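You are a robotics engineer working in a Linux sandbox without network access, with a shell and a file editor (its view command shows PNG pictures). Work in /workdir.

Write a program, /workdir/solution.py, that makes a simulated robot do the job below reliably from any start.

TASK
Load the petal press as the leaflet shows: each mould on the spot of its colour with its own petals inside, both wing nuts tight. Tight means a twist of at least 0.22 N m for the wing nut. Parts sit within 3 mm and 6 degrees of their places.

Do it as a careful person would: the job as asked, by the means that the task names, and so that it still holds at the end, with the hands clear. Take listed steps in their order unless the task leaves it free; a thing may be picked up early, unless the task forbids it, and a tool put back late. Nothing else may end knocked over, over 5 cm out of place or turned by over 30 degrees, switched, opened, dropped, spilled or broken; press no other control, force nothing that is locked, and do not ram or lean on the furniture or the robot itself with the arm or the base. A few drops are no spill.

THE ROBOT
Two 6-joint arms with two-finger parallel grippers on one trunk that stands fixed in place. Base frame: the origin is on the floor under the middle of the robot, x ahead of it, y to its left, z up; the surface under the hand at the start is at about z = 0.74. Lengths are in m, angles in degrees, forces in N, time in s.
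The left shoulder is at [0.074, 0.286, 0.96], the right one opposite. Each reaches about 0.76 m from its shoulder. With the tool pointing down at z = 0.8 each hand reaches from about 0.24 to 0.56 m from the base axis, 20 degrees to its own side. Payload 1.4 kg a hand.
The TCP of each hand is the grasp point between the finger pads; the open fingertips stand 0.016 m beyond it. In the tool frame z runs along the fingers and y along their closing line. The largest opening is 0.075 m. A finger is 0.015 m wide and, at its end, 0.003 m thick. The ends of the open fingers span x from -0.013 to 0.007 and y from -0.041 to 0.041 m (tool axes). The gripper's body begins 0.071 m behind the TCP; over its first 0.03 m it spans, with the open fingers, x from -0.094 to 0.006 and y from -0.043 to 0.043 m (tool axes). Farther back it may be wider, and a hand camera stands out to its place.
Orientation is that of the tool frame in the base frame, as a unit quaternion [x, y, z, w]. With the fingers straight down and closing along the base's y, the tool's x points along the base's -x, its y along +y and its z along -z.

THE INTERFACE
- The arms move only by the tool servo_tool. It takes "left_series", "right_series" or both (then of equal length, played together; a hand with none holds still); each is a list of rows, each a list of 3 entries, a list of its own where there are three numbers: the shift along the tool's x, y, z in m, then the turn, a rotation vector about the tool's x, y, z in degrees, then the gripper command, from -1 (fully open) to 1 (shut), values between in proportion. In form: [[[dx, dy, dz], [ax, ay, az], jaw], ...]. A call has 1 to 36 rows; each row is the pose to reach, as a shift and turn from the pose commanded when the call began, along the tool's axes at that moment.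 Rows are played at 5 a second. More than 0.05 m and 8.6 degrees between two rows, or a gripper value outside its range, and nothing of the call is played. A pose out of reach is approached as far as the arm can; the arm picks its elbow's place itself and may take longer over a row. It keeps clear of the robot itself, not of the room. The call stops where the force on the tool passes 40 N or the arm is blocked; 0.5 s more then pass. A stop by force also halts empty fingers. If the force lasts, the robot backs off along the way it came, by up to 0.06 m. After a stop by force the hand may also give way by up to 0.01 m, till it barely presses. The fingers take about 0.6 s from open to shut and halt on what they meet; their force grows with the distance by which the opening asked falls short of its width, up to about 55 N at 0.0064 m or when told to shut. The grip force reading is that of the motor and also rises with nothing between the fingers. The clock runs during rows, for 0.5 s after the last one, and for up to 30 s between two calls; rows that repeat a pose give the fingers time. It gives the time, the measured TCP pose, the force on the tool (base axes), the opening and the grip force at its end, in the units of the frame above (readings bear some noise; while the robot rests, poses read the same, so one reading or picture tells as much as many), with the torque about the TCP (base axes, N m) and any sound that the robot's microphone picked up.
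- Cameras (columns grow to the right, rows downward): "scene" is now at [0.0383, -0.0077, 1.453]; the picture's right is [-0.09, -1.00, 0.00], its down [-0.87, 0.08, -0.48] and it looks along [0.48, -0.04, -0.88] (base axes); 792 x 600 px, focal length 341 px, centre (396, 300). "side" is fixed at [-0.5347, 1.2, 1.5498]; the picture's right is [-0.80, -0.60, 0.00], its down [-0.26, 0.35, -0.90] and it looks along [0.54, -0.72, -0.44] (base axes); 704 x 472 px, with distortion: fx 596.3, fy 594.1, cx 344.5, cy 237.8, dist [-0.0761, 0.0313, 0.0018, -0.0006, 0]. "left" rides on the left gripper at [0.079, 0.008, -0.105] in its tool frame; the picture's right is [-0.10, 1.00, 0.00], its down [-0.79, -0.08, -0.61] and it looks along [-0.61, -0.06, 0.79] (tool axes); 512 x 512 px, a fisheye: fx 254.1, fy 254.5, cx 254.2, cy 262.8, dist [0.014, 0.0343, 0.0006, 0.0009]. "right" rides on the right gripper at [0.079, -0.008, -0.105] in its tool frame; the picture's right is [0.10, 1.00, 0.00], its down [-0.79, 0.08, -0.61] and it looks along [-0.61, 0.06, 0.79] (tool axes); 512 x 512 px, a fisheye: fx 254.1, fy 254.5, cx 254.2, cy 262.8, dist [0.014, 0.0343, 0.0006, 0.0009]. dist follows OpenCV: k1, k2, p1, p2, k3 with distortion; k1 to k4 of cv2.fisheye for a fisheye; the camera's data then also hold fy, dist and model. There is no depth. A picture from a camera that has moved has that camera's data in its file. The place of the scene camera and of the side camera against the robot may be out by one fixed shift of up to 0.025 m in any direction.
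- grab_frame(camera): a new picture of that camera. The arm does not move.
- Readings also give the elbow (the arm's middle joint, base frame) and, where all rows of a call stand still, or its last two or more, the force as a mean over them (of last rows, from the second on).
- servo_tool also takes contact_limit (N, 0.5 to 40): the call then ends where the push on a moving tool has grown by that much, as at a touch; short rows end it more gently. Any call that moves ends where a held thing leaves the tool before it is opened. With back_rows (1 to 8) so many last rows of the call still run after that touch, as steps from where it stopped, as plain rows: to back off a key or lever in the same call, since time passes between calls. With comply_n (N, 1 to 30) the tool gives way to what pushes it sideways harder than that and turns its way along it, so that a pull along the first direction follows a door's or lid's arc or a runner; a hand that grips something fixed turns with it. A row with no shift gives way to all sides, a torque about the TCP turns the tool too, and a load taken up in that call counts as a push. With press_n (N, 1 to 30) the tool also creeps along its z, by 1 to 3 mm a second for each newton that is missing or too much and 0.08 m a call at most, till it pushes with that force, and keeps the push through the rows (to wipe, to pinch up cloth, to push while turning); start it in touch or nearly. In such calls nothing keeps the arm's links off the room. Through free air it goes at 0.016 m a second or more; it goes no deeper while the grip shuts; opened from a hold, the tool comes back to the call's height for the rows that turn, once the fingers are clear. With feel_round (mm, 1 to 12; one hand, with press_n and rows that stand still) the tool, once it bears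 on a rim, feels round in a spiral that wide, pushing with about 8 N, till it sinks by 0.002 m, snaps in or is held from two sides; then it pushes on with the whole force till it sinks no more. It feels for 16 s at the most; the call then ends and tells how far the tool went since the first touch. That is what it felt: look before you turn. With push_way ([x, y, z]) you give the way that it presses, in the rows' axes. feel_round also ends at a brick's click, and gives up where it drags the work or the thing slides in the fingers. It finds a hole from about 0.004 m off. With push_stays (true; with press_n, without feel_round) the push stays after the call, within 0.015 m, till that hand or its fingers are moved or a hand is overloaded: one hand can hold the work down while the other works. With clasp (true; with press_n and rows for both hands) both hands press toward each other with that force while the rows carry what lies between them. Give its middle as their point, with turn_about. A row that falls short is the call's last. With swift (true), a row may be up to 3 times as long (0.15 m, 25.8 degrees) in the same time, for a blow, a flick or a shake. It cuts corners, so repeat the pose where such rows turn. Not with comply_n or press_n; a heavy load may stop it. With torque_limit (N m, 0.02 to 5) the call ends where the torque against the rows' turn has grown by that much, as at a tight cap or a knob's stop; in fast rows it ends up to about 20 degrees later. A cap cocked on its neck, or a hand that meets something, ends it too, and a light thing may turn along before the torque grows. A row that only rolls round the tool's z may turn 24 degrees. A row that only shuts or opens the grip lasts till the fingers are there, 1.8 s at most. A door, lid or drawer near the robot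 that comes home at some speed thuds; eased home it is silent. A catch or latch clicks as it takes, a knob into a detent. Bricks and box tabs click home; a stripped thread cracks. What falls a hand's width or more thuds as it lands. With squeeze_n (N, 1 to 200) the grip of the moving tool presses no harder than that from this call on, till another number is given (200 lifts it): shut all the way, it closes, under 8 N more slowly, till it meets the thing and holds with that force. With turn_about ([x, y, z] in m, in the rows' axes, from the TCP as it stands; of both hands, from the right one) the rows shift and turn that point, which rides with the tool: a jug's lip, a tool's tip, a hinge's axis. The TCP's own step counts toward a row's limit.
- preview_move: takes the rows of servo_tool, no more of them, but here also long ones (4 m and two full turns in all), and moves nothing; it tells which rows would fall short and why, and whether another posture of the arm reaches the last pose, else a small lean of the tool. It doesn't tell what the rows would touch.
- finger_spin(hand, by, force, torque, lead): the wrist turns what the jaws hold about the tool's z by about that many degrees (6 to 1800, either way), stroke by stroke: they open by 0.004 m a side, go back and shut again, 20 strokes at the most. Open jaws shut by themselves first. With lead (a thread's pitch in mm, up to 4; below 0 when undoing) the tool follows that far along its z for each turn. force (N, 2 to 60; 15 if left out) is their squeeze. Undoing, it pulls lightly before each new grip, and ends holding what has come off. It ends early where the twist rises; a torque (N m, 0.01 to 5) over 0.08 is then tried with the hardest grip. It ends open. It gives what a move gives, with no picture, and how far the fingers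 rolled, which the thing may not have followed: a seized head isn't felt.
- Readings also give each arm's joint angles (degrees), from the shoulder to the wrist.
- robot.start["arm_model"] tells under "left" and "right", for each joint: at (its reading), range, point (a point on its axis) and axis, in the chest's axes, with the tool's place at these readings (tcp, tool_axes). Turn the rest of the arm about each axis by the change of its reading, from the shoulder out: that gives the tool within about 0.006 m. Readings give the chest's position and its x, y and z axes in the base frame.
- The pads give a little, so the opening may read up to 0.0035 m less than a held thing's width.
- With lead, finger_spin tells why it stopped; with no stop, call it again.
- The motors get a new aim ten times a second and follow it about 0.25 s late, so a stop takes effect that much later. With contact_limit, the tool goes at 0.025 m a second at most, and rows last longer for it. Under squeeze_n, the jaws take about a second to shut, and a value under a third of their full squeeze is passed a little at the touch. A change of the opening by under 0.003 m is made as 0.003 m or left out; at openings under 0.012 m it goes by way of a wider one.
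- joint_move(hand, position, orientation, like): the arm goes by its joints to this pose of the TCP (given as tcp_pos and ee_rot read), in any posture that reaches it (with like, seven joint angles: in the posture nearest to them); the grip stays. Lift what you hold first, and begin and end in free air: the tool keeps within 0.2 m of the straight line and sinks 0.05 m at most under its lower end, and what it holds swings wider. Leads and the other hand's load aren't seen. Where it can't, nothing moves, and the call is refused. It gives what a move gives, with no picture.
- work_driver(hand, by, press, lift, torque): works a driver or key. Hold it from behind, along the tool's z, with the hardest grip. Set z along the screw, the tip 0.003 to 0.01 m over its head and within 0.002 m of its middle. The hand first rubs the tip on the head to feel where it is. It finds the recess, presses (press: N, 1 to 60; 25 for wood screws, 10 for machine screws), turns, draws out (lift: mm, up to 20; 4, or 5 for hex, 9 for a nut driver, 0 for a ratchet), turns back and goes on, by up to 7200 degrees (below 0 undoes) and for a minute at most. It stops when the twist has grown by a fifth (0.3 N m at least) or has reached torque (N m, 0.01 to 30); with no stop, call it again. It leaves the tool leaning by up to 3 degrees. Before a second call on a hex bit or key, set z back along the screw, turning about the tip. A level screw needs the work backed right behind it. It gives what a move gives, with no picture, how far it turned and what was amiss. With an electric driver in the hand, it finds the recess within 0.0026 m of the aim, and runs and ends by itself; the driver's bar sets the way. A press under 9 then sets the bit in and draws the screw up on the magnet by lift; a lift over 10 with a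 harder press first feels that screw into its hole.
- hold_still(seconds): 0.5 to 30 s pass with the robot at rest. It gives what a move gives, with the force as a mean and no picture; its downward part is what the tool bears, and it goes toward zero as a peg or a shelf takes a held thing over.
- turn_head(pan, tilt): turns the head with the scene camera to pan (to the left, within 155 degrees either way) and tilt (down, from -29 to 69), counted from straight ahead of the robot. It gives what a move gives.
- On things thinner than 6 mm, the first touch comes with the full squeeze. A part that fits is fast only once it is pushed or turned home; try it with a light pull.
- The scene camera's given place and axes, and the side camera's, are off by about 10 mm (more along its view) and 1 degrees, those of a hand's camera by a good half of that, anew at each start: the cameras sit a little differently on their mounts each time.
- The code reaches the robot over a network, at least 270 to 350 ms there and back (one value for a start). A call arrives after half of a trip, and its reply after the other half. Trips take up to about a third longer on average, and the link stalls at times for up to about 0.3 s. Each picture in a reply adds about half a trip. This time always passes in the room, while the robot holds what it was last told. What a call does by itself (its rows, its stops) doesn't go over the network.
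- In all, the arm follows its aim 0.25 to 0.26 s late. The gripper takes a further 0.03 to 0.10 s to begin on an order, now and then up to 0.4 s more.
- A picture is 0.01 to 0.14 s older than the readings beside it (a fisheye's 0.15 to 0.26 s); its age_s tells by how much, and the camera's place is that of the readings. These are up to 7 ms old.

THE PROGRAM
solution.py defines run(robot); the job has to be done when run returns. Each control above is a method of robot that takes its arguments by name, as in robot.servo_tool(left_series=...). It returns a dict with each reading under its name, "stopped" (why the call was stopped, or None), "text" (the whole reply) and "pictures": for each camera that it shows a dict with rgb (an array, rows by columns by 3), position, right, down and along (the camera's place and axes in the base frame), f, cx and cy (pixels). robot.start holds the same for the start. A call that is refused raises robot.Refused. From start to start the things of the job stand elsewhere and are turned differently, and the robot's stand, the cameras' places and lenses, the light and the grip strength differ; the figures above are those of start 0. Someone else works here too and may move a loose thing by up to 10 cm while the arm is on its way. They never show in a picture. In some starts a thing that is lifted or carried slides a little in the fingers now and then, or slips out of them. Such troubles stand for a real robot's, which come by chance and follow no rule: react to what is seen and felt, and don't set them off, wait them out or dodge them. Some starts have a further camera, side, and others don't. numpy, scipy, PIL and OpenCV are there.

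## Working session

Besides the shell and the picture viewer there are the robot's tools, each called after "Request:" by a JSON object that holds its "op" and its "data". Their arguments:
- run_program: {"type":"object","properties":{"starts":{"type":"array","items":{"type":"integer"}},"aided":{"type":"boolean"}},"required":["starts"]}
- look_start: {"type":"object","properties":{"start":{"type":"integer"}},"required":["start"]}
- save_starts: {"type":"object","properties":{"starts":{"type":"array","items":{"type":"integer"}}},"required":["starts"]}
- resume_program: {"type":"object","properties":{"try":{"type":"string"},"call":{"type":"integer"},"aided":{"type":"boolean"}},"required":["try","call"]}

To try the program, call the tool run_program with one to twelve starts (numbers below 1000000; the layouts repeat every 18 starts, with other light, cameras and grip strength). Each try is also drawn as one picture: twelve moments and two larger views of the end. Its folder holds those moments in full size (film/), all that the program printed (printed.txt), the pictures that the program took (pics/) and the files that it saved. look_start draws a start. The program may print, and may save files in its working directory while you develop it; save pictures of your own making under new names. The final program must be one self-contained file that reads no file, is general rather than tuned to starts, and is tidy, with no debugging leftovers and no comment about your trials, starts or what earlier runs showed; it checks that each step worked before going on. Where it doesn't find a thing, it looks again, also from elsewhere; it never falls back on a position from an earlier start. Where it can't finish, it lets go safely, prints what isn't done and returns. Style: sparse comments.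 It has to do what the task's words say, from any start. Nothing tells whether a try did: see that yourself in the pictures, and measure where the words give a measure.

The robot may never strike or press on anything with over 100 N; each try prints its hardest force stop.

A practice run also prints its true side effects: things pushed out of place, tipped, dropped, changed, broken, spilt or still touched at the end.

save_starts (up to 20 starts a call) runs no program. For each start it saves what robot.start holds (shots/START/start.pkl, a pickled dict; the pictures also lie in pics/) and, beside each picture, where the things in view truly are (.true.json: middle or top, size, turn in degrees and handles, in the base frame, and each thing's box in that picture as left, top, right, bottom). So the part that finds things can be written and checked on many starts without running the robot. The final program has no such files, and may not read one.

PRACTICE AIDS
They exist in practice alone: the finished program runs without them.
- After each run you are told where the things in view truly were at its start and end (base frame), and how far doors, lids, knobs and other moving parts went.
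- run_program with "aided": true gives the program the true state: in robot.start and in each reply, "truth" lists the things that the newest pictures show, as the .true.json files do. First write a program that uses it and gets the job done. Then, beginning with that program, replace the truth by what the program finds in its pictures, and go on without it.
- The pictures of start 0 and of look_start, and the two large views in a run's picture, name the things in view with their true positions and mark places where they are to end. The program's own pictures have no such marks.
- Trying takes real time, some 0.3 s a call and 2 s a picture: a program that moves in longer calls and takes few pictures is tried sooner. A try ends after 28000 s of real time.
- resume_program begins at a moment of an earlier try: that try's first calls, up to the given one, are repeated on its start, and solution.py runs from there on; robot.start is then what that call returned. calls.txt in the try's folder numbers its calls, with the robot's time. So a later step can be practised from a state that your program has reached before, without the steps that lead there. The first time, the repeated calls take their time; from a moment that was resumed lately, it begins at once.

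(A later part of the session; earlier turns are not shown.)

View /workdir/a.png

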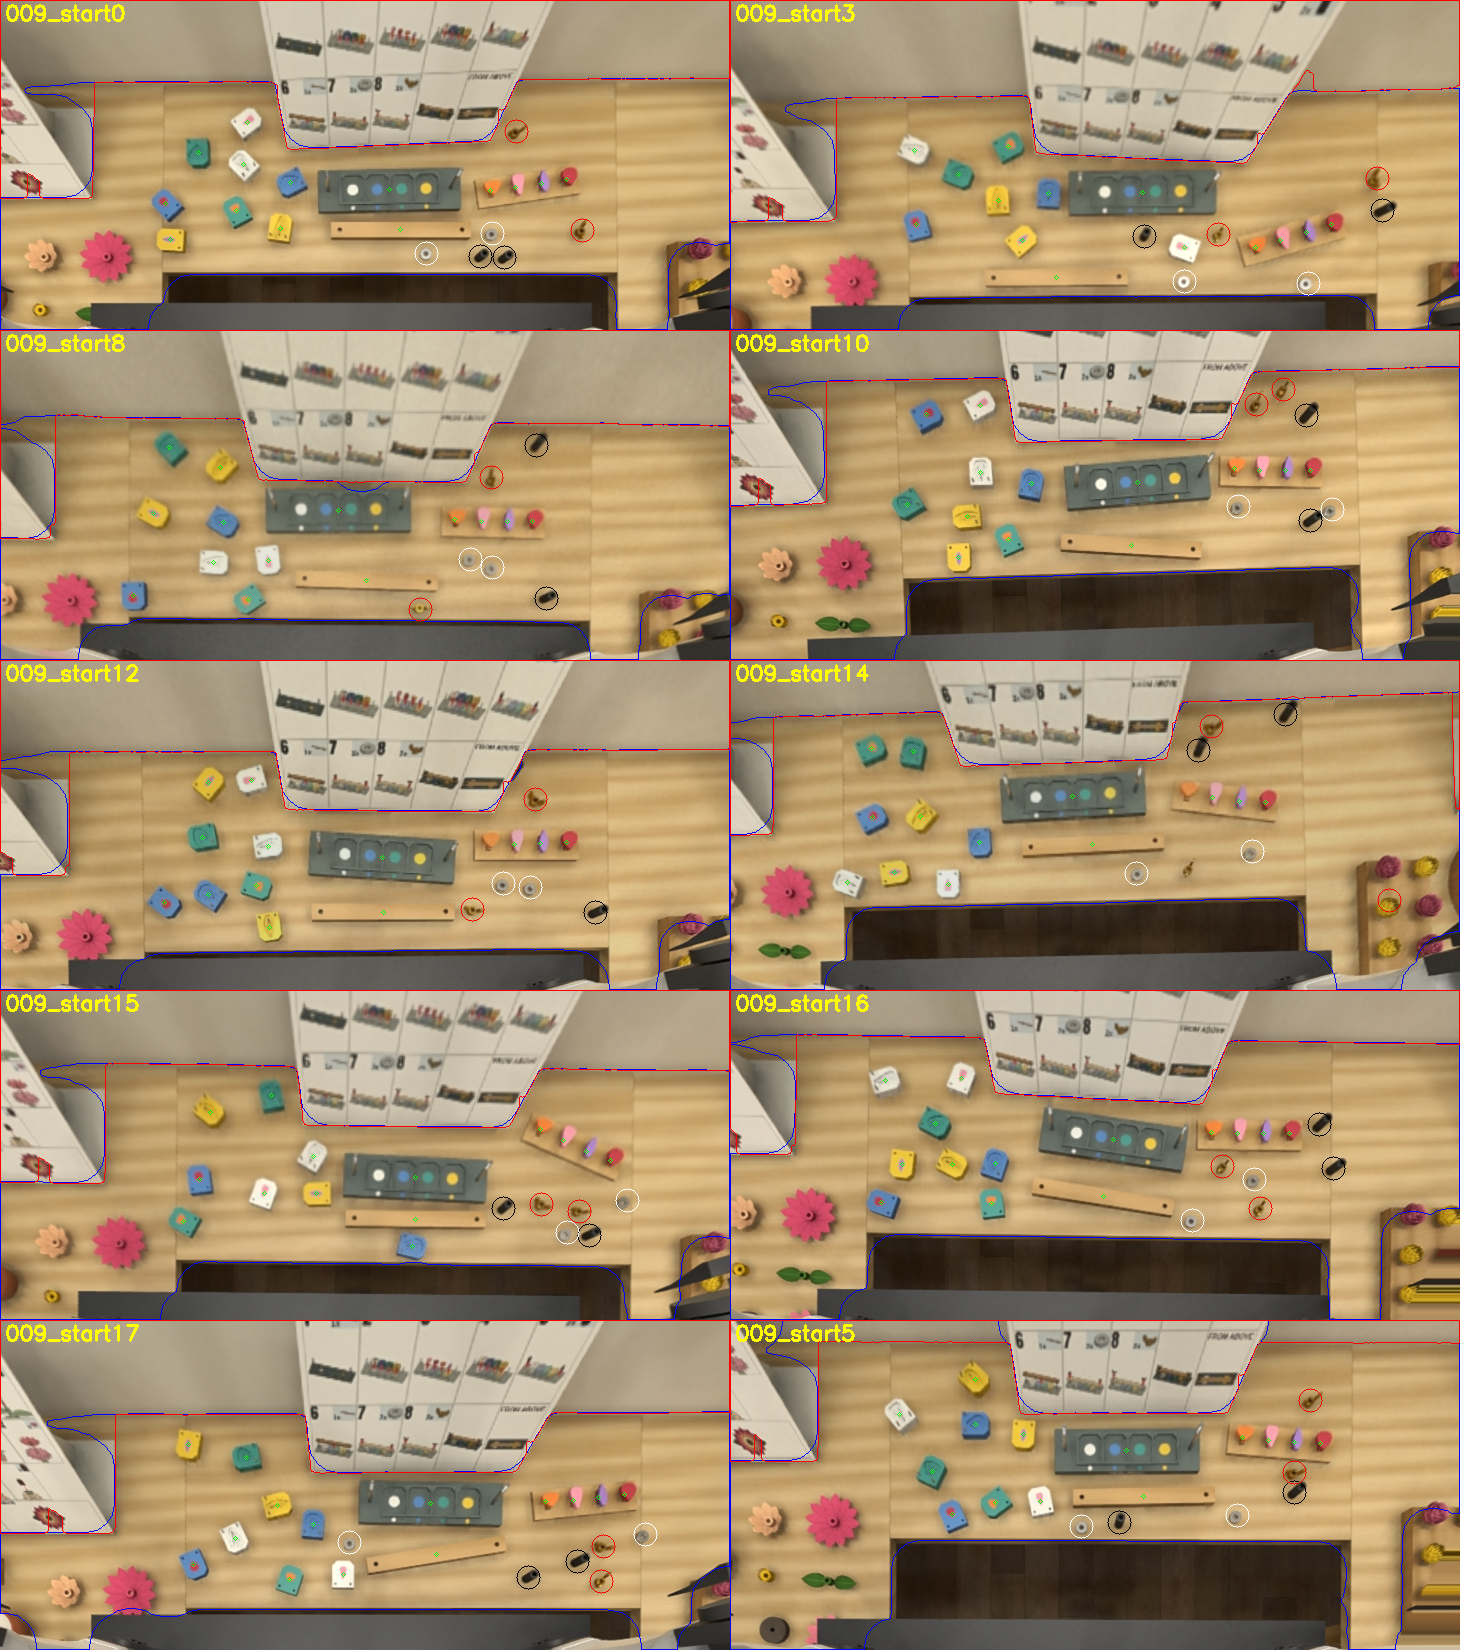

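```bash
cd /workdir && ls && wc -l src/*.py && cat build.sh && df -h . | tail -1
```

```text
a.png
a1.png
a2.png
a3.png
an1.py
an10.py
an11.py
an12.py
an13.py
an14.py
an15.py
an16.py
an17.py
an18.py
an19.py
an2.py
an20.py
an21.py
an22.py
an23.py
an24.py
an25.py
an3.py
an4.py
an5.py
an6.py
an7.py
an8.py
an9.py
b.png
build.sh
c.png
dev.py
idx.py
kinerr.pkl
lay.py
lv.py
m1.png
mock.py
mont.py
mounts.pkl
o1.txt
o2.txt
off.py
par.pkl
par0.pkl
parA.pkl
pics
res.pkl
res0.pkl
resA.pkl
runs
shots
sm.py
solution.py
src
src_old
start0
sumstarts.py
t1.py
t2.py
t3.py
t4.py
   168 src/arm.py
   150 src/bench.py
    38 src/cam.py
     2 src/devhead.py
    32 src/devtail.py
   154 src/find.py
   354 src/job.py
   154 src/kin.py
   105 src/parts.py
   202 src/plan.py
    45 src/probe1.py
    66 src/probe2.py
    34 src/probe3.py
    45 src/probe4.py
    96 src/shape.py
    19 src/snap.py
   201 src/view.py
   155 src/world.py
   108 src/x1.py
    10 src/x2.py
  2138 total
#!/bin/bash
cd /workdir/src
M="kin.py cam.py shape.py view.py parts.py world.py find.py arm.py bench.py plan.py job.py"
cat devhead.py $M snap.py devtail.py "$@" > ../solution.py
python -c "import ast;ast.parse(open('/workdir/solution.py').read())"
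/dev/vda        252G   14G   68G  17% /
```

```bash
cd /workdir && cat src/devhead.py src/kin.py src/cam.py src/shape.py
```

```text
import os
os.environ['OPENBLAS_NUM_THREADS']='1'
import math

import cv2
import numpy as np
from scipy.spatial import ConvexHull
from scipy.spatial.transform import Rotation

MM = 0.001
DEG = math.pi / 180
TABLE = 0.74
UP = np.array([0.0, 0.0, 1.0])
DOWN = np.diag([-1.0, 1.0, -1.0])


# ---------------------------------------------------------------- geometry

def rot(v):
    return cv2.Rodrigues(np.array(v, float).reshape(3))[0]


def rotvec(R):
    return Rotation.from_matrix(R).as_rotvec()


def rot_axis(k, a):
    a = np.asarray(a, float)
    R = np.zeros(a.shape + (3, 3))
    i, j = (k + 1) % 3, (k + 2) % 3
    R[..., k, k] = 1
    R[..., i, i] = R[..., j, j] = np.cos(a)
    R[..., j, i] = np.sin(a)
    R[..., i, j] = -R[..., j, i]
    return R


def pose(R=np.eye(3), p=(0, 0, 0)):
    p = np.asarray(p, float)
    T = np.zeros(np.broadcast_shapes(R.shape[:-2], p.shape[:-1]) + (4, 4))
    T[..., :3, :3], T[..., :3, 3], T[..., 3, 3] = R, p, 1
    return T


def flat(x, y, z, yaw=0.0):
    return pose(rot_axis(2, yaw), (x, y, z))


def inv(T):
    R = np.swapaxes(T[..., :3, :3], -1, -2)
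    return pose(R, -(R @ T[..., :3, 3:])[..., 0])


def apply(T, P):
    return np.asarray(P, float) @ T[:3, :3].T + T[:3, 3]


def shifted(T, d):
    T = T.copy()
    T[..., :3, 3] += d
    return T


def raised(T, height):
    return shifted(T, np.multiply.outer(height, UP))


def turned(T, point, angle):
    return flat(*point, angle) @ flat(*-point) @ T


def yaw_of(T):
    return math.atan2(T[1, 0] - T[0, 1], T[0, 0] + T[1, 1])


def tilt_of(T):
    return math.acos(np.clip(T[2, 2], -1, 1))


def wrap(a, period=2 * math.pi):
    return (a + period / 2) % period - period / 2


def norm(v):
    return np.linalg.norm(v, axis=-1)


def unit(v):
    return v / np.maximum(norm(v), 1e-12)[..., None]


def twist(x):
    return pose(rot(x[3:6]), x[:3])


def untwist(T):
    return np.r_[T[:3, 3], rotvec(T[:3, :3])]


class Chain:
    """Closed-form kinematics; the left arm's readings are mirrored onto the right arm's convention."""
    HUB, UPPER, FORE, CRANK, WRIST = 0.02, 0.264, 0.245, 0.06, 0.074
    HAND = np.array([0.044, 0.0, 0.1663])
    ALIGN = np.array([[0, 0, 1.0], [0, 1, 0], [-1, 0, 0]])
    LOW = np.radians([-140, -88, 27, -88, -88, -118])
    HIGH = np.radians([140, 118, 175, 88, 88, 118])

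    def __init__(self, side):
        self.side = side
        self.root = np.array([0.06, 0.3 * side, 0.96])

    def joints(self, reading):
        q = np.radians(np.array(reading)[[0, 1, 3, 4, 5, 6]] - [0, 0, 0, 0, 90, 0])
        return q * [-self.side, 1, 1, 1, -self.side, -self.side]

    def frames(self, q):
        A = rot_axis(2, q[0])
        B = A @ rot_axis(1, q[1] + q[2] - math.pi / 2)
        C = B @ rot_axis(1, q[3])
        R = C @ rot_axis(2, -q[4]) @ rot_axis(0, q[5]) @ self.ALIGN
        shoulder = self.root + self.HUB * A[:, 0]
        elbow = shoulder + self.UPPER * (A[:, 0] * math.sin(q[1]) + UP * math.cos(q[1]))
        pitch = elbow + B @ (self.FORE, 0, self.CRANK)
        wrist = pitch + self.WRIST * C[:, 0]
        points = np.array([self.root, shoulder, elbow, pitch, wrist, wrist])
        axes = np.array([UP, A[:, 1], A[:, 1], A[:, 1], -C[:, 2], R[:, 2]])
        return pose(R, wrist + R @ self.HAND), points, axes

    def fk(self, q):
        return self.frames(q)[0]

    def jacobian(self, q):
        T, points, axes = self.frames(q)
        return np.c_[np.cross(axes, T[:3, 3] - points), axes].T

    def ik(self, T):
        """Joint angles for tool poses, and the least margin to a limit (below 0: out of reach)."""
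        R = T[..., :3, :3]
        w = T[..., :3, 3] - R @ self.HAND - self.root
        swing = np.arctan2(w[..., 1], w[..., 0])
        M = rot_axis(2, -swing) @ R @ self.ALIGN.T
        pitch = np.arctan2(-M[..., 2, 0], M[..., 0, 0])
        sway = -np.arcsin(np.clip(M[..., 1, 0], -1, 1))
        roll = np.arctan2(-M[..., 1, 2], M[..., 1, 1])
        r = np.hypot(w[..., 0], w[..., 1]) - self.HUB - self.WRIST * np.cos(pitch)
        h = w[..., 2] + self.WRIST * np.sin(pitch)
        fore = math.hypot(self.FORE, self.CRANK)
        c = (r * r + h * h - self.UPPER ** 2 - fore ** 2) / (2 * self.UPPER * fore)
        bend = np.arccos(np.clip(c, -1, 1))
        lift = np.arctan2(r, h) - np.arctan2(fore * np.sin(bend), self.UPPER + fore * np.cos(bend))
        elbow = bend + math.atan2(self.CRANK, self.FORE)
        q = np.stack([swing, lift, elbow, pitch - lift - elbow + math.pi / 2, sway, roll], -1)
        return q, self.margin(q)

    def margin(self, q):
        return np.minimum(q - self.LOW, self.HIGH - q).min(-1)


class Lens:
    def __init__(self, picture):
        self.f = np.array([picture["f"], picture.get("fy", picture["f"])])
        self.c = np.array([picture["cx"], picture["cy"]]) - 0.5
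        self.k = np.array(picture["dist"]) if picture.get("model") == "fisheye" else None
        self.size = np.array(picture["rgb"].shape[1::-1])

    def bent(self, t):
        s = t * t
        return t * (1 + s * (self.k[0] + s * (self.k[1] + s * (self.k[2] + s * self.k[3]))))

    def project(self, P):
        if self.k is None:
            return P[..., :2] / np.maximum(P[..., 2:], 1e-3) * self.f + self.c
        r = np.sqrt(P[..., 0] ** 2 + P[..., 1] ** 2) + 1e-9
        return P[..., :2] * (self.bent(np.arctan2(r, P[..., 2])) / r)[..., None] * self.f + self.c

    def rays(self, uv):
        xy = (np.asarray(uv, float) - self.c) / self.f
        r = norm(xy)[..., None] + 1e-9
        grid = np.linspace(0, 1.6, 400)
        t = np.arctan(r) if self.k is None else np.interp(r, self.bent(grid), grid)
        return np.concatenate([xy / r * np.sin(t), np.cos(t)], -1)

    def slopes(self, P):
        uv = self.project(P)
        return uv, np.stack([(self.project(P + 1e-6 * e) - uv) * 1e6 for e in np.eye(3)], -1)

    def shows(self, uv, border=4):
        inside = ((uv > border) & (uv < self.size - 1 - border)).all(-1)
        return inside if self.k is None else inside & (norm((uv - self.c) / self.f) < 1.10)


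def camera_pose(picture):
    u, _, vt = np.linalg.svd(np.array([picture["right"], picture["down"], picture["along"]]).T)
    return pose(u @ vt, picture["position"])


# ---------------------------------------------------------------- shapes (built in mm, stored in m)

PAINTS = {
    "wood": (195, 162, 110), "beech": (212, 168, 108), "slate": (94, 104, 97), "white": (242, 236, 218),
    "blue": (84, 122, 172), "teal": (74, 148, 126), "yellow": (232, 190, 62), "orange": (232, 122, 52),
    "pink": (243, 152, 162), "purple": (178, 136, 202), "red": (182, 58, 66), "black": (54, 53, 50),
    "hole": (35, 32, 25), "steel": (175, 170, 158), "brass": (145, 100, 28),
}
PAINT = {name: i for i, name in enumerate(PAINTS)}
COLOURS = np.array(list(PAINTS.values()), np.float32)
SHINY = np.isin(np.arange(len(PAINTS)), [PAINT["steel"], PAINT["brass"]])


def circle(r, x=0.0, y=0.0, n=20):
    a = np.arange(n) * 2 * math.pi / n
    r = r * 2 / (1 + math.cos(math.pi / n))
    return np.c_[x + r * np.cos(a), y + r * np.sin(a)]


def rectangle(x0, x1, y0, y1):
    return np.array([(x0, y0), (x1, y0), (x1, y1), (x0, y1)], float)


def mirrored(half):
    half = np.array(half, float)
    return np.r_[half, half[half[:, 0] > 0][::-1] * (-1, 1)]


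def at(outline, z):
    return np.c_[outline, np.full(len(outline), float(z))]


def prism(outline, z0, z1):
    return np.r_[at(outline, z0), at(outline, z1)]


class Shape:
    """Convex solids and printed marks, with samples along every edge that a camera can see."""
    STEP, PLANES = 2.0 * MM, 24

    def __init__(self):
        self.solids, self.rows = [], []

    def line(self, a, b, sides, paints, smooth):
        n = max(1, round(norm(b - a) / self.STEP))
        for t in (np.arange(n) + 0.5) / n:
            self.rows.append(np.r_[a + t * (b - a), unit(b - a), *sides[0], *sides[1], paints, smooth])

    def solid(self, points, paint, seen=True):
        V = np.array(points, float) * MM
        hull = ConvexHull(V)
        E = hull.equations
        faces = E[np.sort(np.unique(E.round(4) + 0.0, axis=0, return_index=True)[1])]
        self.solids.append((faces, V[hull.vertices], PAINT[paint]))
        for i, near in enumerate(hull.neighbors if seen else ()):
            for k, j in enumerate(near):
                fold = E[i, :3] @ E[j, :3]
                if j > i and fold < 0.9995:
                    a, b = V[np.delete(hull.simplices[i], k)]
                    sides = []
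                    for f, g in ((E[i], E[j]), (E[j], E[i])):
                        inward = unit(f[:3] * fold - g[:3])
                        span = ((V[abs(V @ f[:3] + f[3]) < 1e-6] - a) @ inward).max()
                        sides.append((f[:3], inward * span))
                    self.line(a, b, sides, (PAINT[paint],) * 2, fold > 0.85)
        return self

    def mark(self, outline, z, paint, ground, up=1):
        V = at(outline, z) * MM
        for a, b in zip(V, np.roll(V, -1, 0)):
            inward = np.cross(UP, unit(b - a)) * 10 * MM
            self.line(a, b, [(up * UP, inward), (up * UP, -inward)], (PAINT[paint], PAINT[ground]), False)
        return self

    def done(self):
        size = max(self.PLANES, *(len(s[0]) for s in self.solids))
        self.planes = np.array([np.resize(s[0], (size, 4)) for s in self.solids])
        self.paints = np.array([s[2] for s in self.solids])
        self.centres = np.array([(s[1].min(0) + s[1].max(0)) / 2 for s in self.solids])
        self.radii = np.array([norm(s[1] - c).max() for s, c in zip(self.solids, self.centres)])
        self.corners = np.concatenate([s[1] for s in self.solids])
        self.middle = (self.corners.min(0) + self.corners.max(0)) / 2
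        self.radius = norm(self.corners - self.middle).max()
        rows = np.array(self.rows).reshape(-1, 21)
        keep = np.ones(len(rows), bool)
        for n, s in ((rows[:, 6:9], rows[:, 9:12]), (rows[:, 12:15], rows[:, 15:18])):
            keep &= self.gap(rows[:, :3] + 0.1 * MM * (n + unit(s))) > 0
        self.rows = rows[keep]
        self.rank = np.arange(len(self.rows)) * 0.618034 % 1
        return self

    def gap(self, P):
        """A lower bound on the distance of points from the shape, negative inside it."""
        return np.min([(P @ s[0][:, :3].T + s[0][:, 3]).max(-1) for s in self.solids], 0)
```

```bash
cd /workdir && cat src/view.py src/parts.py src/world.py
```

```text
def shade(normal):
    return 0.62 + 0.38 * np.clip(normal[:, 2:], -0.3, 1)


def sample(image, uv):
    flat_uv = np.ascontiguousarray(uv, np.float32).reshape(len(uv), -1, 2)
    out = cv2.remap(image, flat_uv, None, cv2.INTER_LINEAR, borderMode=cv2.BORDER_REPLICATE)
    return out.reshape(uv.shape[:-1] + image.shape[2:])


def cast(eye, points, things):
    """First solid on each ray from the eye: its range as a share of the point's, its paint and its normal."""
    d = points - eye
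    n = len(d)
    reach, paint, normal = np.full(n, np.inf), np.full(n, PAINT["wood"]), np.tile(UP, (n, 1))
    centres = np.concatenate([apply(T, s.centres) for s, T in things]) - eye
    radii = np.concatenate([s.radii for s, _ in things])
    along = unit(d) @ centres.T
    ray, solid = np.nonzero(((centres ** 2).sum(1) - along ** 2 < radii ** 2) & (along > -radii))
    if not len(ray):
        return reach, paint, normal
    N = np.concatenate([s.planes[..., :3] @ T[:3, :3].T for s, T in things]).astype(np.float32)
    height = np.concatenate([s.planes @ np.r_[apply(inv(T), eye), 1] for s, T in things]).astype(np.float32)
    rate = (N[solid] @ d[ray, :, None].astype(np.float32))[..., 0] + np.float32(1e-12)
    t = -height[solid] / rate
    enter = np.where(rate < 0, t, 0)
    face, first = enter.argmax(1), enter.max(1)
    hits = np.nonzero((first > 0) & (first < np.where(rate > 0, t, np.inf).min(1)))[0]
    hits = hits[np.argsort(-first[hits])]
    reach[ray[hits]] = first[hits]
    paint[ray[hits]] = np.concatenate([s.paints for s, _ in things])[solid[hits]]
    normal[ray[hits]] = N[solid[hits], face[hits]]
    return reach, paint, normal


class Edges:
    """Visible edge samples: owner, place and direction on the owner, and a filter matched to the colour step."""

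    def __init__(self, **fields):
        self.__dict__.update(fields)

    def __len__(self):
        return len(self.owner)

    def __getitem__(self, keep):
        return Edges(**{k: v[keep] for k, v in self.__dict__.items()})


class View:
    DIMMEST = 0.4

    def __init__(self, picture):
        self.lens = Lens(picture)
        self.pose = camera_pose(picture)
        self.image = cv2.GaussianBlur(picture["rgb"].astype(np.float32), (0, 0), 0.6)
        self.balance()

    def balance(self):
        """Scales the colours so that the table top has its standard colour."""
        w, h = self.lens.size
        uv = np.stack(np.meshgrid(np.arange(4, w, 6), np.arange(4, h, 6)), -1).reshape(-1, 2)
        c = self.image[uv[:, 1], uv[:, 0]] + 1
        P = self.on_plane(uv, TABLE)
        rg, gb = np.log(c[:, 0] / c[:, 1]), np.log(c[:, 1] / c[:, 2])
        wood = (c[:, 0] > 80) & (rg > 0.04) & (rg < 0.4) & (gb > 0.18) & (gb < 0.75)
        wood &= (abs(P[:, 0] - 0.45) < 0.25) & (abs(P[:, 1]) < 0.8)
        if wood.sum() > 30:
            self.image *= COLOURS[PAINT["wood"]] / np.median(c[wood], 0)

    def pixels(self, P):
        return self.lens.project(apply(inv(self.pose), P))

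    def on_plane(self, uv, z):
        d = self.lens.rays(uv) @ self.pose[:3, :3].T
        return self.pose[:3, 3] + d * (z - self.pose[2, 3]) / np.minimum(d[..., 2:], -1e-3)

    def edges(self, things, others=(), spacing=4.0):
        eye = self.pose[:3, 3]
        parts = []
        for i, (shape, T) in enumerate(things):
            rows = shape.rows
            sight = apply(inv(T), eye) - rows[:, :3]
            scale = self.lens.f[0] / norm(sight)
            sight = unit(sight)
            one, two = (rows[:, 6:9] * sight).sum(1) > 0, (rows[:, 12:15] * sight).sum(1) > 0
            across = np.cross(rows[:, 3:6], sight)
            dense = shape.STEP * scale * norm(across) / spacing
            keep = np.where(rows[:, 20] > 0, one ^ two, one | two) & (shape.rank < dense)
            rows, one, two = rows[keep], one[keep], two[keep]
            across = unit(across[keep]) * scale[keep, None]
            rows[~one, 6:20] = rows[~one][:, [*range(12, 18), *range(6, 12), 19, 18]]
            width, width2 = (rows[:, 9:12] * across).sum(1), (rows[:, 15:18] * across).sum(1)
            both = one & two
            thin = np.where(both, np.minimum(abs(width), abs(width2)), abs(width)) < 2.5
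            thin &= rows[:, 20] == 0
            D = rows[:, 3:6] * np.sign(width)[:, None]
            N1, N2 = rows[:, 6:9] @ T[:3, :3].T, rows[:, 12:15] @ T[:3, :3].T
            part = np.c_[np.full(len(rows), i), rows[:, :3], D, apply(T, rows[:, :3]), N1, N2, rows[:, 18:20],
                         both, thin]
            parts.append(part[~(both & thin)])
        A = np.concatenate(parts)
        A = A[self.lens.shows(self.pixels(A[:, 7:10])) & (A[:, 9] > TABLE - 3 * MM)]
        P, N1, N2, both = A[:, 7:10], A[:, 10:13], A[:, 13:16], A[:, 18] > 0
        reach, behind, normal = cast(eye, P + 0.3 * MM * unit(N1 + N2), [*things, *others])
        inner, outer = A[:, 16].astype(int), np.where(both, A[:, 17], behind).astype(int)
        a, b = COLOURS[inner] * shade(N1), COLOURS[outer] * shade(np.where(both[:, None], N2, normal))
        spread = 900 * np.eye(3) + 0.04 * (a[:, :, None] * a[:, None] + b[:, :, None] * b[:, None])
        match = np.linalg.solve(spread, (b - a)[..., None])[..., 0]
        match /= np.maximum((match * (b - a)).sum(1), 1e-9)[:, None]
        shiny = SHINY[inner] | SHINY[outer]
        foot = ~both & (N2[:, 2] < -0.7) & ((P[:, 2] < TABLE + 2 * MM) | (reach < 1.02))
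        weight = np.where(A[:, 19] > 0, 0.4, 1) * np.where(foot, 0.4, 1) * np.where(inner == outer, 0.6, 1)
        light, dark = a.sum(1) ** 2, b.sum(1) ** 2
        found = Edges(glare=0.25 * (light - dark) / (light + dark) * ~shiny,
                      owner=A[:, 0].astype(int), P=A[:, 1:4], D=A[:, 4:7], match=match.astype(np.float32),
                      shiny=shiny, weight=weight, inner=inner, outer=outer, level=(a + b).sum(1).astype(np.float32))
        return found[(reach > 1) & (shiny | (norm(b - a) > 25))]

    def place(self, edges, poses):
        """World points, pixels, image normals, and the shift along each normal per unit of world shift."""
        T = np.asarray(poses)[edges.owner]
        P = np.einsum("nij,nj->ni", T[:, :3, :3], edges.P) + T[:, :3, 3]
        uv, J = self.lens.slopes(apply(inv(self.pose), P))
        J = J @ self.pose[:3, :3].T
        t = unit(np.einsum("nij,nj->ni", J, np.einsum("nij,nj->ni", T[:, :3, :3], edges.D)))
        return P, uv, np.c_[t[:, 1], -t[:, 0]], J

    def response(self, edges, uv, normal, span):
        """How much the picture looks like each expected step, every half pixel along its normal."""
        s = np.arange(-span - 1, span + 1.01, 0.5)
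        c = sample(self.image, uv[:, None] + s[None, :, None] * normal[:, None])
        step = c[:, 4:] - c[:, :-4]
        r = 1.5 * (step @ edges.match[:, :, None])[..., 0]
        r[edges.shiny] = norm(step[edges.shiny]) / 70
        return s[2:-2], r / np.clip((c[:, 4:] + c[:, :-4]).sum(-1) / edges.level[:, None], self.DIMMEST, 1)

    def peaks(self, edges, uv, normal, span, count=4):
        s, r = self.response(edges, uv, normal, span)
        a, b, c = r[:, :-4], r[:, 2:-2], r[:, 4:]
        top = (b > r[:, 1:-3]) & (b >= r[:, 3:-1]) & (b > 0.2)
        where = s[2:-2] + np.clip(0.5 * (a - c) / np.minimum(a - 2 * b + c, -1e-6), -0.5, 0.5)
        where -= edges.glare[:, None]
        strength = np.where(top, np.minimum(b, 0.8) / 0.8, 0)
        best = np.argsort(-strength * (1 - 0.3 * abs(where) / span), 1)[:, :count]
        return np.take_along_axis(where, best, 1), np.take_along_axis(strength, best, 1)

    def contrast(self, edges, uv, normal, gap=1.8):
        """How well each sample fits at pixels uv (trials x samples x 2), from 0 to 1."""
        a, b = sample(self.image, uv - gap * normal), sample(self.image, uv + gap * normal)
        r = np.einsum("hnc,nc->hn", b - a, edges.match)
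        r[:, edges.shiny] = norm((b - a)[:, edges.shiny]) / 70
        return np.clip(r / np.clip(np.einsum("hnc->hn", a + b) / edges.level, self.DIMMEST, 1), 0, 0.8) / 0.8

    def sweep(self, edges, poses, about, trials, gap=1.8):
        """Mean fit for each small trial twist of the things about a point."""
        P, uv, normal, J = self.place(edges, poses)
        G = np.concatenate([J, np.cross((P - about)[:, None], J)], 2).astype(np.float32)
        moved = uv.astype(np.float32) + (trials.astype(np.float32) @ G.reshape(-1, 6).T).reshape(len(trials), -1, 2)
        return self.contrast(edges, moved, normal.astype(np.float32), gap) @ edges.weight / edges.weight.sum()

    def fit(self, edges, model, links, info, x, windows=(3, 2, 1.4, 1, 0.8, 0.7)):
        """Robust edge fit. model(x) gives the camera's and the things' poses, links their twists per unit of x."""
        for stage in (windows[:3], windows[3:]):
            self.pose, poses = model(x)
            P, uv, normal, J = self.place(edges, poses)
            where, strength = self.peaks(edges, uv, normal, 2 * stage[0] + 1)
            g = np.einsum("ni,nij->nj", normal, J)
            G = np.c_[g, np.cross(P - self.pose[:3, 3], g)]
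            groups = []
            for i in np.unique(edges.owner):
                B = links[i + 1].copy()
                B[:3] += np.cross(B[3:].T, self.pose[:3, 3] - poses[i][:3, 3]).T
                groups.append((edges.owner == i, B - links[0]))
            moved = np.zeros(len(edges))
            for window in stage:
                like = strength * np.exp(-0.5 * ((where - moved[:, None]) / window) ** 2)
                total = like.sum(1) + 1e-9
                target = (like * where).sum(1) / total
                w = edges.weight * total / (total + 0.25) / max(window, 0.8) ** 2
                H, b = info.copy(), -info @ x
                for m, B in groups:
                    GW = G[m].T * w[m]
                    H += B.T @ (GW @ G[m]) @ B
                    b += B.T @ (GW @ target[m])
                step = np.linalg.solve(H, b)
                for m, B in groups:
                    moved[m] = G[m] @ (B @ step)
            x = x + step
        self.pose = model(x)[0]
        return x, H, (strength * (abs(where - moved[:, None]) < 1.0)).max(1) > 0.35


def grid(*axes):
    return np.stack(np.meshgrid(*axes, indexing="ij"), -1).reshape(-1, len(axes))


def span(limit, step):
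    n = int(math.ceil(limit / step - 0.3))
    return np.arange(-n, n + 1) * step


# ---------------------------------------------------------------- the kit

PAIRS = {"white": "pink", "blue": "red", "teal": "orange", "yellow": "purple"}
PETALS = {
    "pink": mirrored([(2.7, -21), (6.8, -9.5), (10.6, 3.6), (12, 13.6), (9.3, 19.6), (4.5, 21)]),
    "red": mirrored([(2.5, -17.5), (12, -6), (15.5, 4.5), (12.8, 12.5), (5, 17.5)]),
    "orange": mirrored([(2.2, -13.5), (11.5, -4), (17, 5.5), (14.8, 10.5), (6, 13.5)]),
    "purple": mirrored([(3, -21.5), (7, -13), (8.5, -3), (7.3, 6), (4.5, 14.5), (1, 21.5)]),
}
HOLLOW = {"pink": 0.0, "red": 1.5, "orange": 1.5, "purple": 0.5}
MOULD = mirrored([(22, -27), (22, 18), (13, 27)])
PLATE, RIB, PITCH, STUD, STUD_TOP = 15.4, 5.0, 49.6, 124.2, 84.0
HEIGHT = {"base": PLATE, "lower": 15.5, "petal": 7.0, "lid": 14.0, "sleeve": 34.0, "bar": 14.0, "washer": 6.0,
          "nut": 11.0}


def base_shape():
    s = Shape().solid(prism(rectangle(-145, 145, -41.9, 41.9), 0, PLATE), "slate")
    for k, colour in enumerate(PAIRS):
        x = PITCH * (k - 1.5)
        s.mark(circle(10.9, x, 0, 32), PLATE, colour, "slate").mark(circle(4, x, -37), PLATE, colour, "slate")
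        for g in (1, -1):
            s.solid(prism([(x + g * 22.8, 27.7), (x + g * 14.5, 27.7), (x + g * 22.8, 19.4)], PLATE, PLATE + RIB),
                    "slate")
    for x in PITCH * np.arange(-2, 3):
        s.solid(prism(rectangle(x - 2, x + 2, -27.7, 27.7), PLATE, PLATE + RIB), "slate")
    for g in (1, -1):
        s.solid(prism(rectangle(-101.2, 101.2, g * 27.7, g * 31.6), PLATE, PLATE + RIB), "slate")
        s.solid(prism(circle(3.55, g * STUD, 0, 16), PLATE, STUD_TOP), "steel")
    return s.done()


def lower_shape(colour):
    s = Shape().solid(prism(MOULD, 0, HEIGHT["lower"]), colour)
    for x in (15.5, -15.5):
        s.solid(np.r_[prism(circle(1.6, x, -19.5, 10), HEIGHT["lower"], 24.2), at(circle(0.6, x, -19.5, 10), 26.4)],
                "steel")
    return s.done()


def lid_shape(colour):
    top, petal = HEIGHT["lid"], PAIRS[colour]
    s = Shape().solid(prism(MOULD, 0, top), colour)
    s.mark(0.6 * (PETALS[petal] + (0, HOLLOW[petal] + 5)), top, petal, colour)
    for x in (15.5, -15.5):
        s.mark(circle(2.4, x, -19.5, 12), top, "hole", colour)
    return s.done()


def petal_shape(colour):
    return Shape().solid(prism(PETALS[colour], 0, HEIGHT["petal"]), colour).done()


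def ring_shape(radius, height, paint, bore=4.85):
    return Shape().solid(prism(circle(radius), 0, height), paint).mark(circle(bore), height, "hole", paint)


def bar_shape():
    s = Shape().solid(prism(rectangle(-142.2, 142.2, -16, 16), 0, HEIGHT["bar"]), "beech")
    for x in (STUD, -STUD):
        s.mark(circle(4.85, x), HEIGHT["bar"], "hole", "beech")
    return s.done()


def nut_shape():
    s = ring_shape(8, HEIGHT["nut"], "brass", 4.6)
    wing = [(7.5, 3), (15.5, 7), (18.8, 15), (18.3, 19.5), (15.5, 21.5), (12.5, 19.5), (7.5, 11)]
    for g in (1, -1):
        s.solid([(g * x, y, z) for x, z in wing for y in (-1.8, 1.8)], "brass")
    return s.done()


def board_shape():
    s = Shape().solid(prism(rectangle(-104, 104, -27, 27), 0, 6), "beech")
    for x in (-78, -26, 26, 78):
        s.solid(prism(rectangle(x - 5, x + 5, -10, 10), 6, 16), "beech", False)
    return s.done()


TIP, FRONT, BACK = 16.0, 6.0, -7.9


def finger_section(depth, side, grow=0.0, count=2):
    inner = np.interp(depth, (0, 26.8, 60, 85), (-0.5, 0.65, 2.8, 2.8)) - grow
    outer = np.interp(depth, (0, 26.8, 60, 85), (1.56, 6.5, 20.4, 34)) + grow
    return [(x, side * y, TIP - depth + grow * (depth == 0)) for y in (inner, outer)
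            for x in np.linspace(FRONT + grow, BACK - 0.9 * depth - grow, count)]


def finger_shape(side, grow=0.0):
    s = Shape()
    for a, b in ((0, 26.8), (26.8, 60), (60, 85)):
        s.solid(finger_section(a, side, grow) + finger_section(b, side, grow), "black", b < 85 and not grow)
    r = s.done().rows
    inner, front = (r[:, 7] * side < -0.9) | (r[:, 13] * side < -0.9), r[:, 0] > (FRONT - 0.1) * MM
    keep = (front & ~inner & (r[:, 2] > (TIP - 52) * MM)) | (~front & inner & (r[:, 2] > (TIP - 40) * MM))
    s.rows, s.rank = r[keep], s.rank[keep]
    return s


def palm_shape():
    s = Shape().solid(prism(rectangle(-94, 10, -55, 55), -110, -60), "black", False)
    return s.solid(prism(circle(36, -44, 0, 12), -230, -100), "black", False).done()


# ---------------------------------------------------------------- what is where: one Kalman filter

def lever(link, start, end):
    link = link.copy()
    link[:3] += np.cross(link[3:].T, end - start).T
    return link


def sigmas(xy, z, tilt, yaw):
    return np.array([xy * MM, xy * MM, z * MM, tilt * DEG, tilt * DEG, yaw * DEG])


class Body:
    """A rigid thing whose pose is estimated against its parent: the room, the press or a hand."""

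    def __init__(self, world, name, kind=None, shape=None, paint=None):
        self.world, self.name, self.kind, self.shape, self.paint = world, name, kind, shape, paint
        self.at = world.claim(self, 6)
        self.parent, self.local = None, np.eye(4)
        self.known = self.sure = False
        self.seen, self.support = 0, 0.0

    def put(self, T, sigma, parent=None):
        self.local = T if parent is None else inv(parent.pose()) @ T
        self.parent, self.known = parent, True
        self.world.reset(self.at, sigma)

    def hang(self, parent):
        """Changes the parent, and keeps the pose and all that is known about it."""
        T, L = self.pose(), self.link()
        if parent is not None:
            L -= lever(parent.link(), parent.pose()[:3, 3], T[:3, 3])
        F = np.eye(len(self.world.P))
        F[self.at] = np.kron(np.eye(2), T[:3, :3].T) @ L
        self.world.P = F @ self.world.P @ F.T
        self.local, self.parent = T if parent is None else inv(parent.pose()) @ T, parent

    def doubt(self, shifts=(), turns=()):
        """Allows for shifts and turns of about these sizes, given in the room's axes."""
        for index, ways in ((self.at[:3], shifts), (self.at[3:], turns)):
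            V = np.reshape(ways, (-1, 3)) @ self.pose()[:3, :3]
            self.world.P[np.ix_(index, index)] += V.T @ V

    def pose(self, x=None):
        T = self.local if x is None else self.local @ twist(x[self.at])
        return T if self.parent is None else self.parent.pose(x) @ T

    def link(self):
        T = self.pose()
        if self.parent is None:
            L = np.zeros((6, len(self.world.P)))
        else:
            L = lever(self.parent.link(), self.parent.pose()[:3, 3], T[:3, 3])
        L[:3, self.at[:3]] = L[3:, self.at[3:]] = T[:3, :3]
        return L

    def absorb(self, x):
        self.local = self.local @ twist(x[self.at])

    def missed(self):
        return self.seen >= 12 and self.support < 0.42


class World:
    NOISE = 3.0

    def __init__(self):
        self.nodes, self.P = [], np.zeros((0, 0))

    def claim(self, node, size):
        self.nodes.append(node)
        self.P = np.pad(self.P, (0, size))
        index = np.arange(len(self.P) - size, len(self.P))
        self.reset(index, 1e-5)
        return index

    def reset(self, index, sigma):
        self.fade(index, 0.0, sigma)

    def fade(self, index, keep, sigma):
        self.P[index] *= keep
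        self.P[:, index] *= keep
        self.P[index, index] += (1 - keep ** 2) * np.square(sigma)

    def loosen(self, index, sigma):
        self.P[index, index] += np.square(sigma)

    def absorb(self, x, P):
        for node in self.nodes:
            node.absorb(x)
        self.P = (P + P.T) / 2


class Match:
    """Brings the modelled edges onto one picture; x is the correction of the world found so far."""

    def __init__(self, world, view, camera, bodies, screens=()):
        self.world, self.view, self.camera, self.bodies, self.screens = world, view, camera, bodies, screens
        self.x = np.zeros(len(world.P))
        self.P = world.P.copy()

    def model(self, x, bodies):
        return self.camera.pose(x), [b.pose(x) for b in bodies]

    def edges(self, bodies, spacing):
        self.view.pose = self.camera.pose(self.x)
        others = [(b.shape, b.pose(self.x)) for b in self.bodies if b not in bodies]
        others += [(shape, node.pose(self.x)) for shape, node in self.screens if node not in bodies]
        return self.view.edges([(b.shape, b.pose(self.x)) for b in bodies], others, spacing)

    def search(self, bodies, spacing, least=1.2, rounds=4):
        """Tries a grid along the most uncertain directions, as long as these shift the edges by pixels."""
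        for _ in range(rounds):
            edges = self.edges(bodies, spacing)
            if len(edges) < 8:
                return
            plain = (edges.inner != edges.outer) & ~edges.shiny
            edges = edges[plain] if plain.sum() > 40 else edges
            edges = edges[::len(edges) // 160 + 1]
            eye, poses = self.model(self.x, bodies)
            P, uv, normal, J = self.view.place(edges, poses)
            eye, own = eye[:3, 3], self.camera.link()
            links = np.array([lever(b.link(), T[:3, 3], eye) - own for b, T in zip(bodies, poses)])
            G = (np.concatenate([J, np.cross((P - eye)[:, None], J)], 2) @ links[edges.owner]).reshape(-1, len(self.x))
            root = np.linalg.cholesky(self.P)
            M = G @ root
            size, way = np.linalg.eigh(M.T @ M / len(edges))
            size, way = np.sqrt(size[-3:]), root @ way[:, -3:]
            if size[-1] < least:
                return
            step = max(1.5, (np.prod(6.5 * size + 2) / 2500) ** (1 / 3))
            trials = grid(*[span(3.2, step / s) for s in size])
            moved = (uv + (trials @ (G @ way).T).reshape(len(trials), -1, 2)).astype(np.float32)
            fits = self.view.contrast(edges, moved, normal.astype(np.float32), max(1.8, 0.9 * step))
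            score = fits @ edges.weight / edges.weight.sum() - 0.006 * (trials ** 2).sum(1)
            self.x = self.x + way @ trials[score.argmax()]
            self.P = self.P - way * (size ** 2 / (size ** 2 + (0.65 * step) ** 2)) @ way.T

    def fit(self, bodies, spacing=4.0, windows=(3, 2, 1.4, 1, 0.8, 0.7)):
        """Returns the share of the edge samples that the picture confirms."""
        edges = self.edges(bodies, spacing)
        for b in bodies:
            b.seen, b.support = 0, 0.0
        if len(edges) < 6:
            return 0.0
        links = [node.link() for node in (self.camera, *bodies)]
        self.x, H, good = self.view.fit(edges, lambda x: self.model(x, bodies), links,
                                        np.linalg.inv(self.world.P) * World.NOISE, self.x, windows)
        self.P = np.linalg.inv(H) * World.NOISE
        for i in np.unique(edges.owner):
            mine = edges.owner == i
            bodies[i].seen, bodies[i].support = mine.sum(), np.average(good[mine], weights=edges.weight[mine])
        return np.average(good, weights=edges.weight)
```

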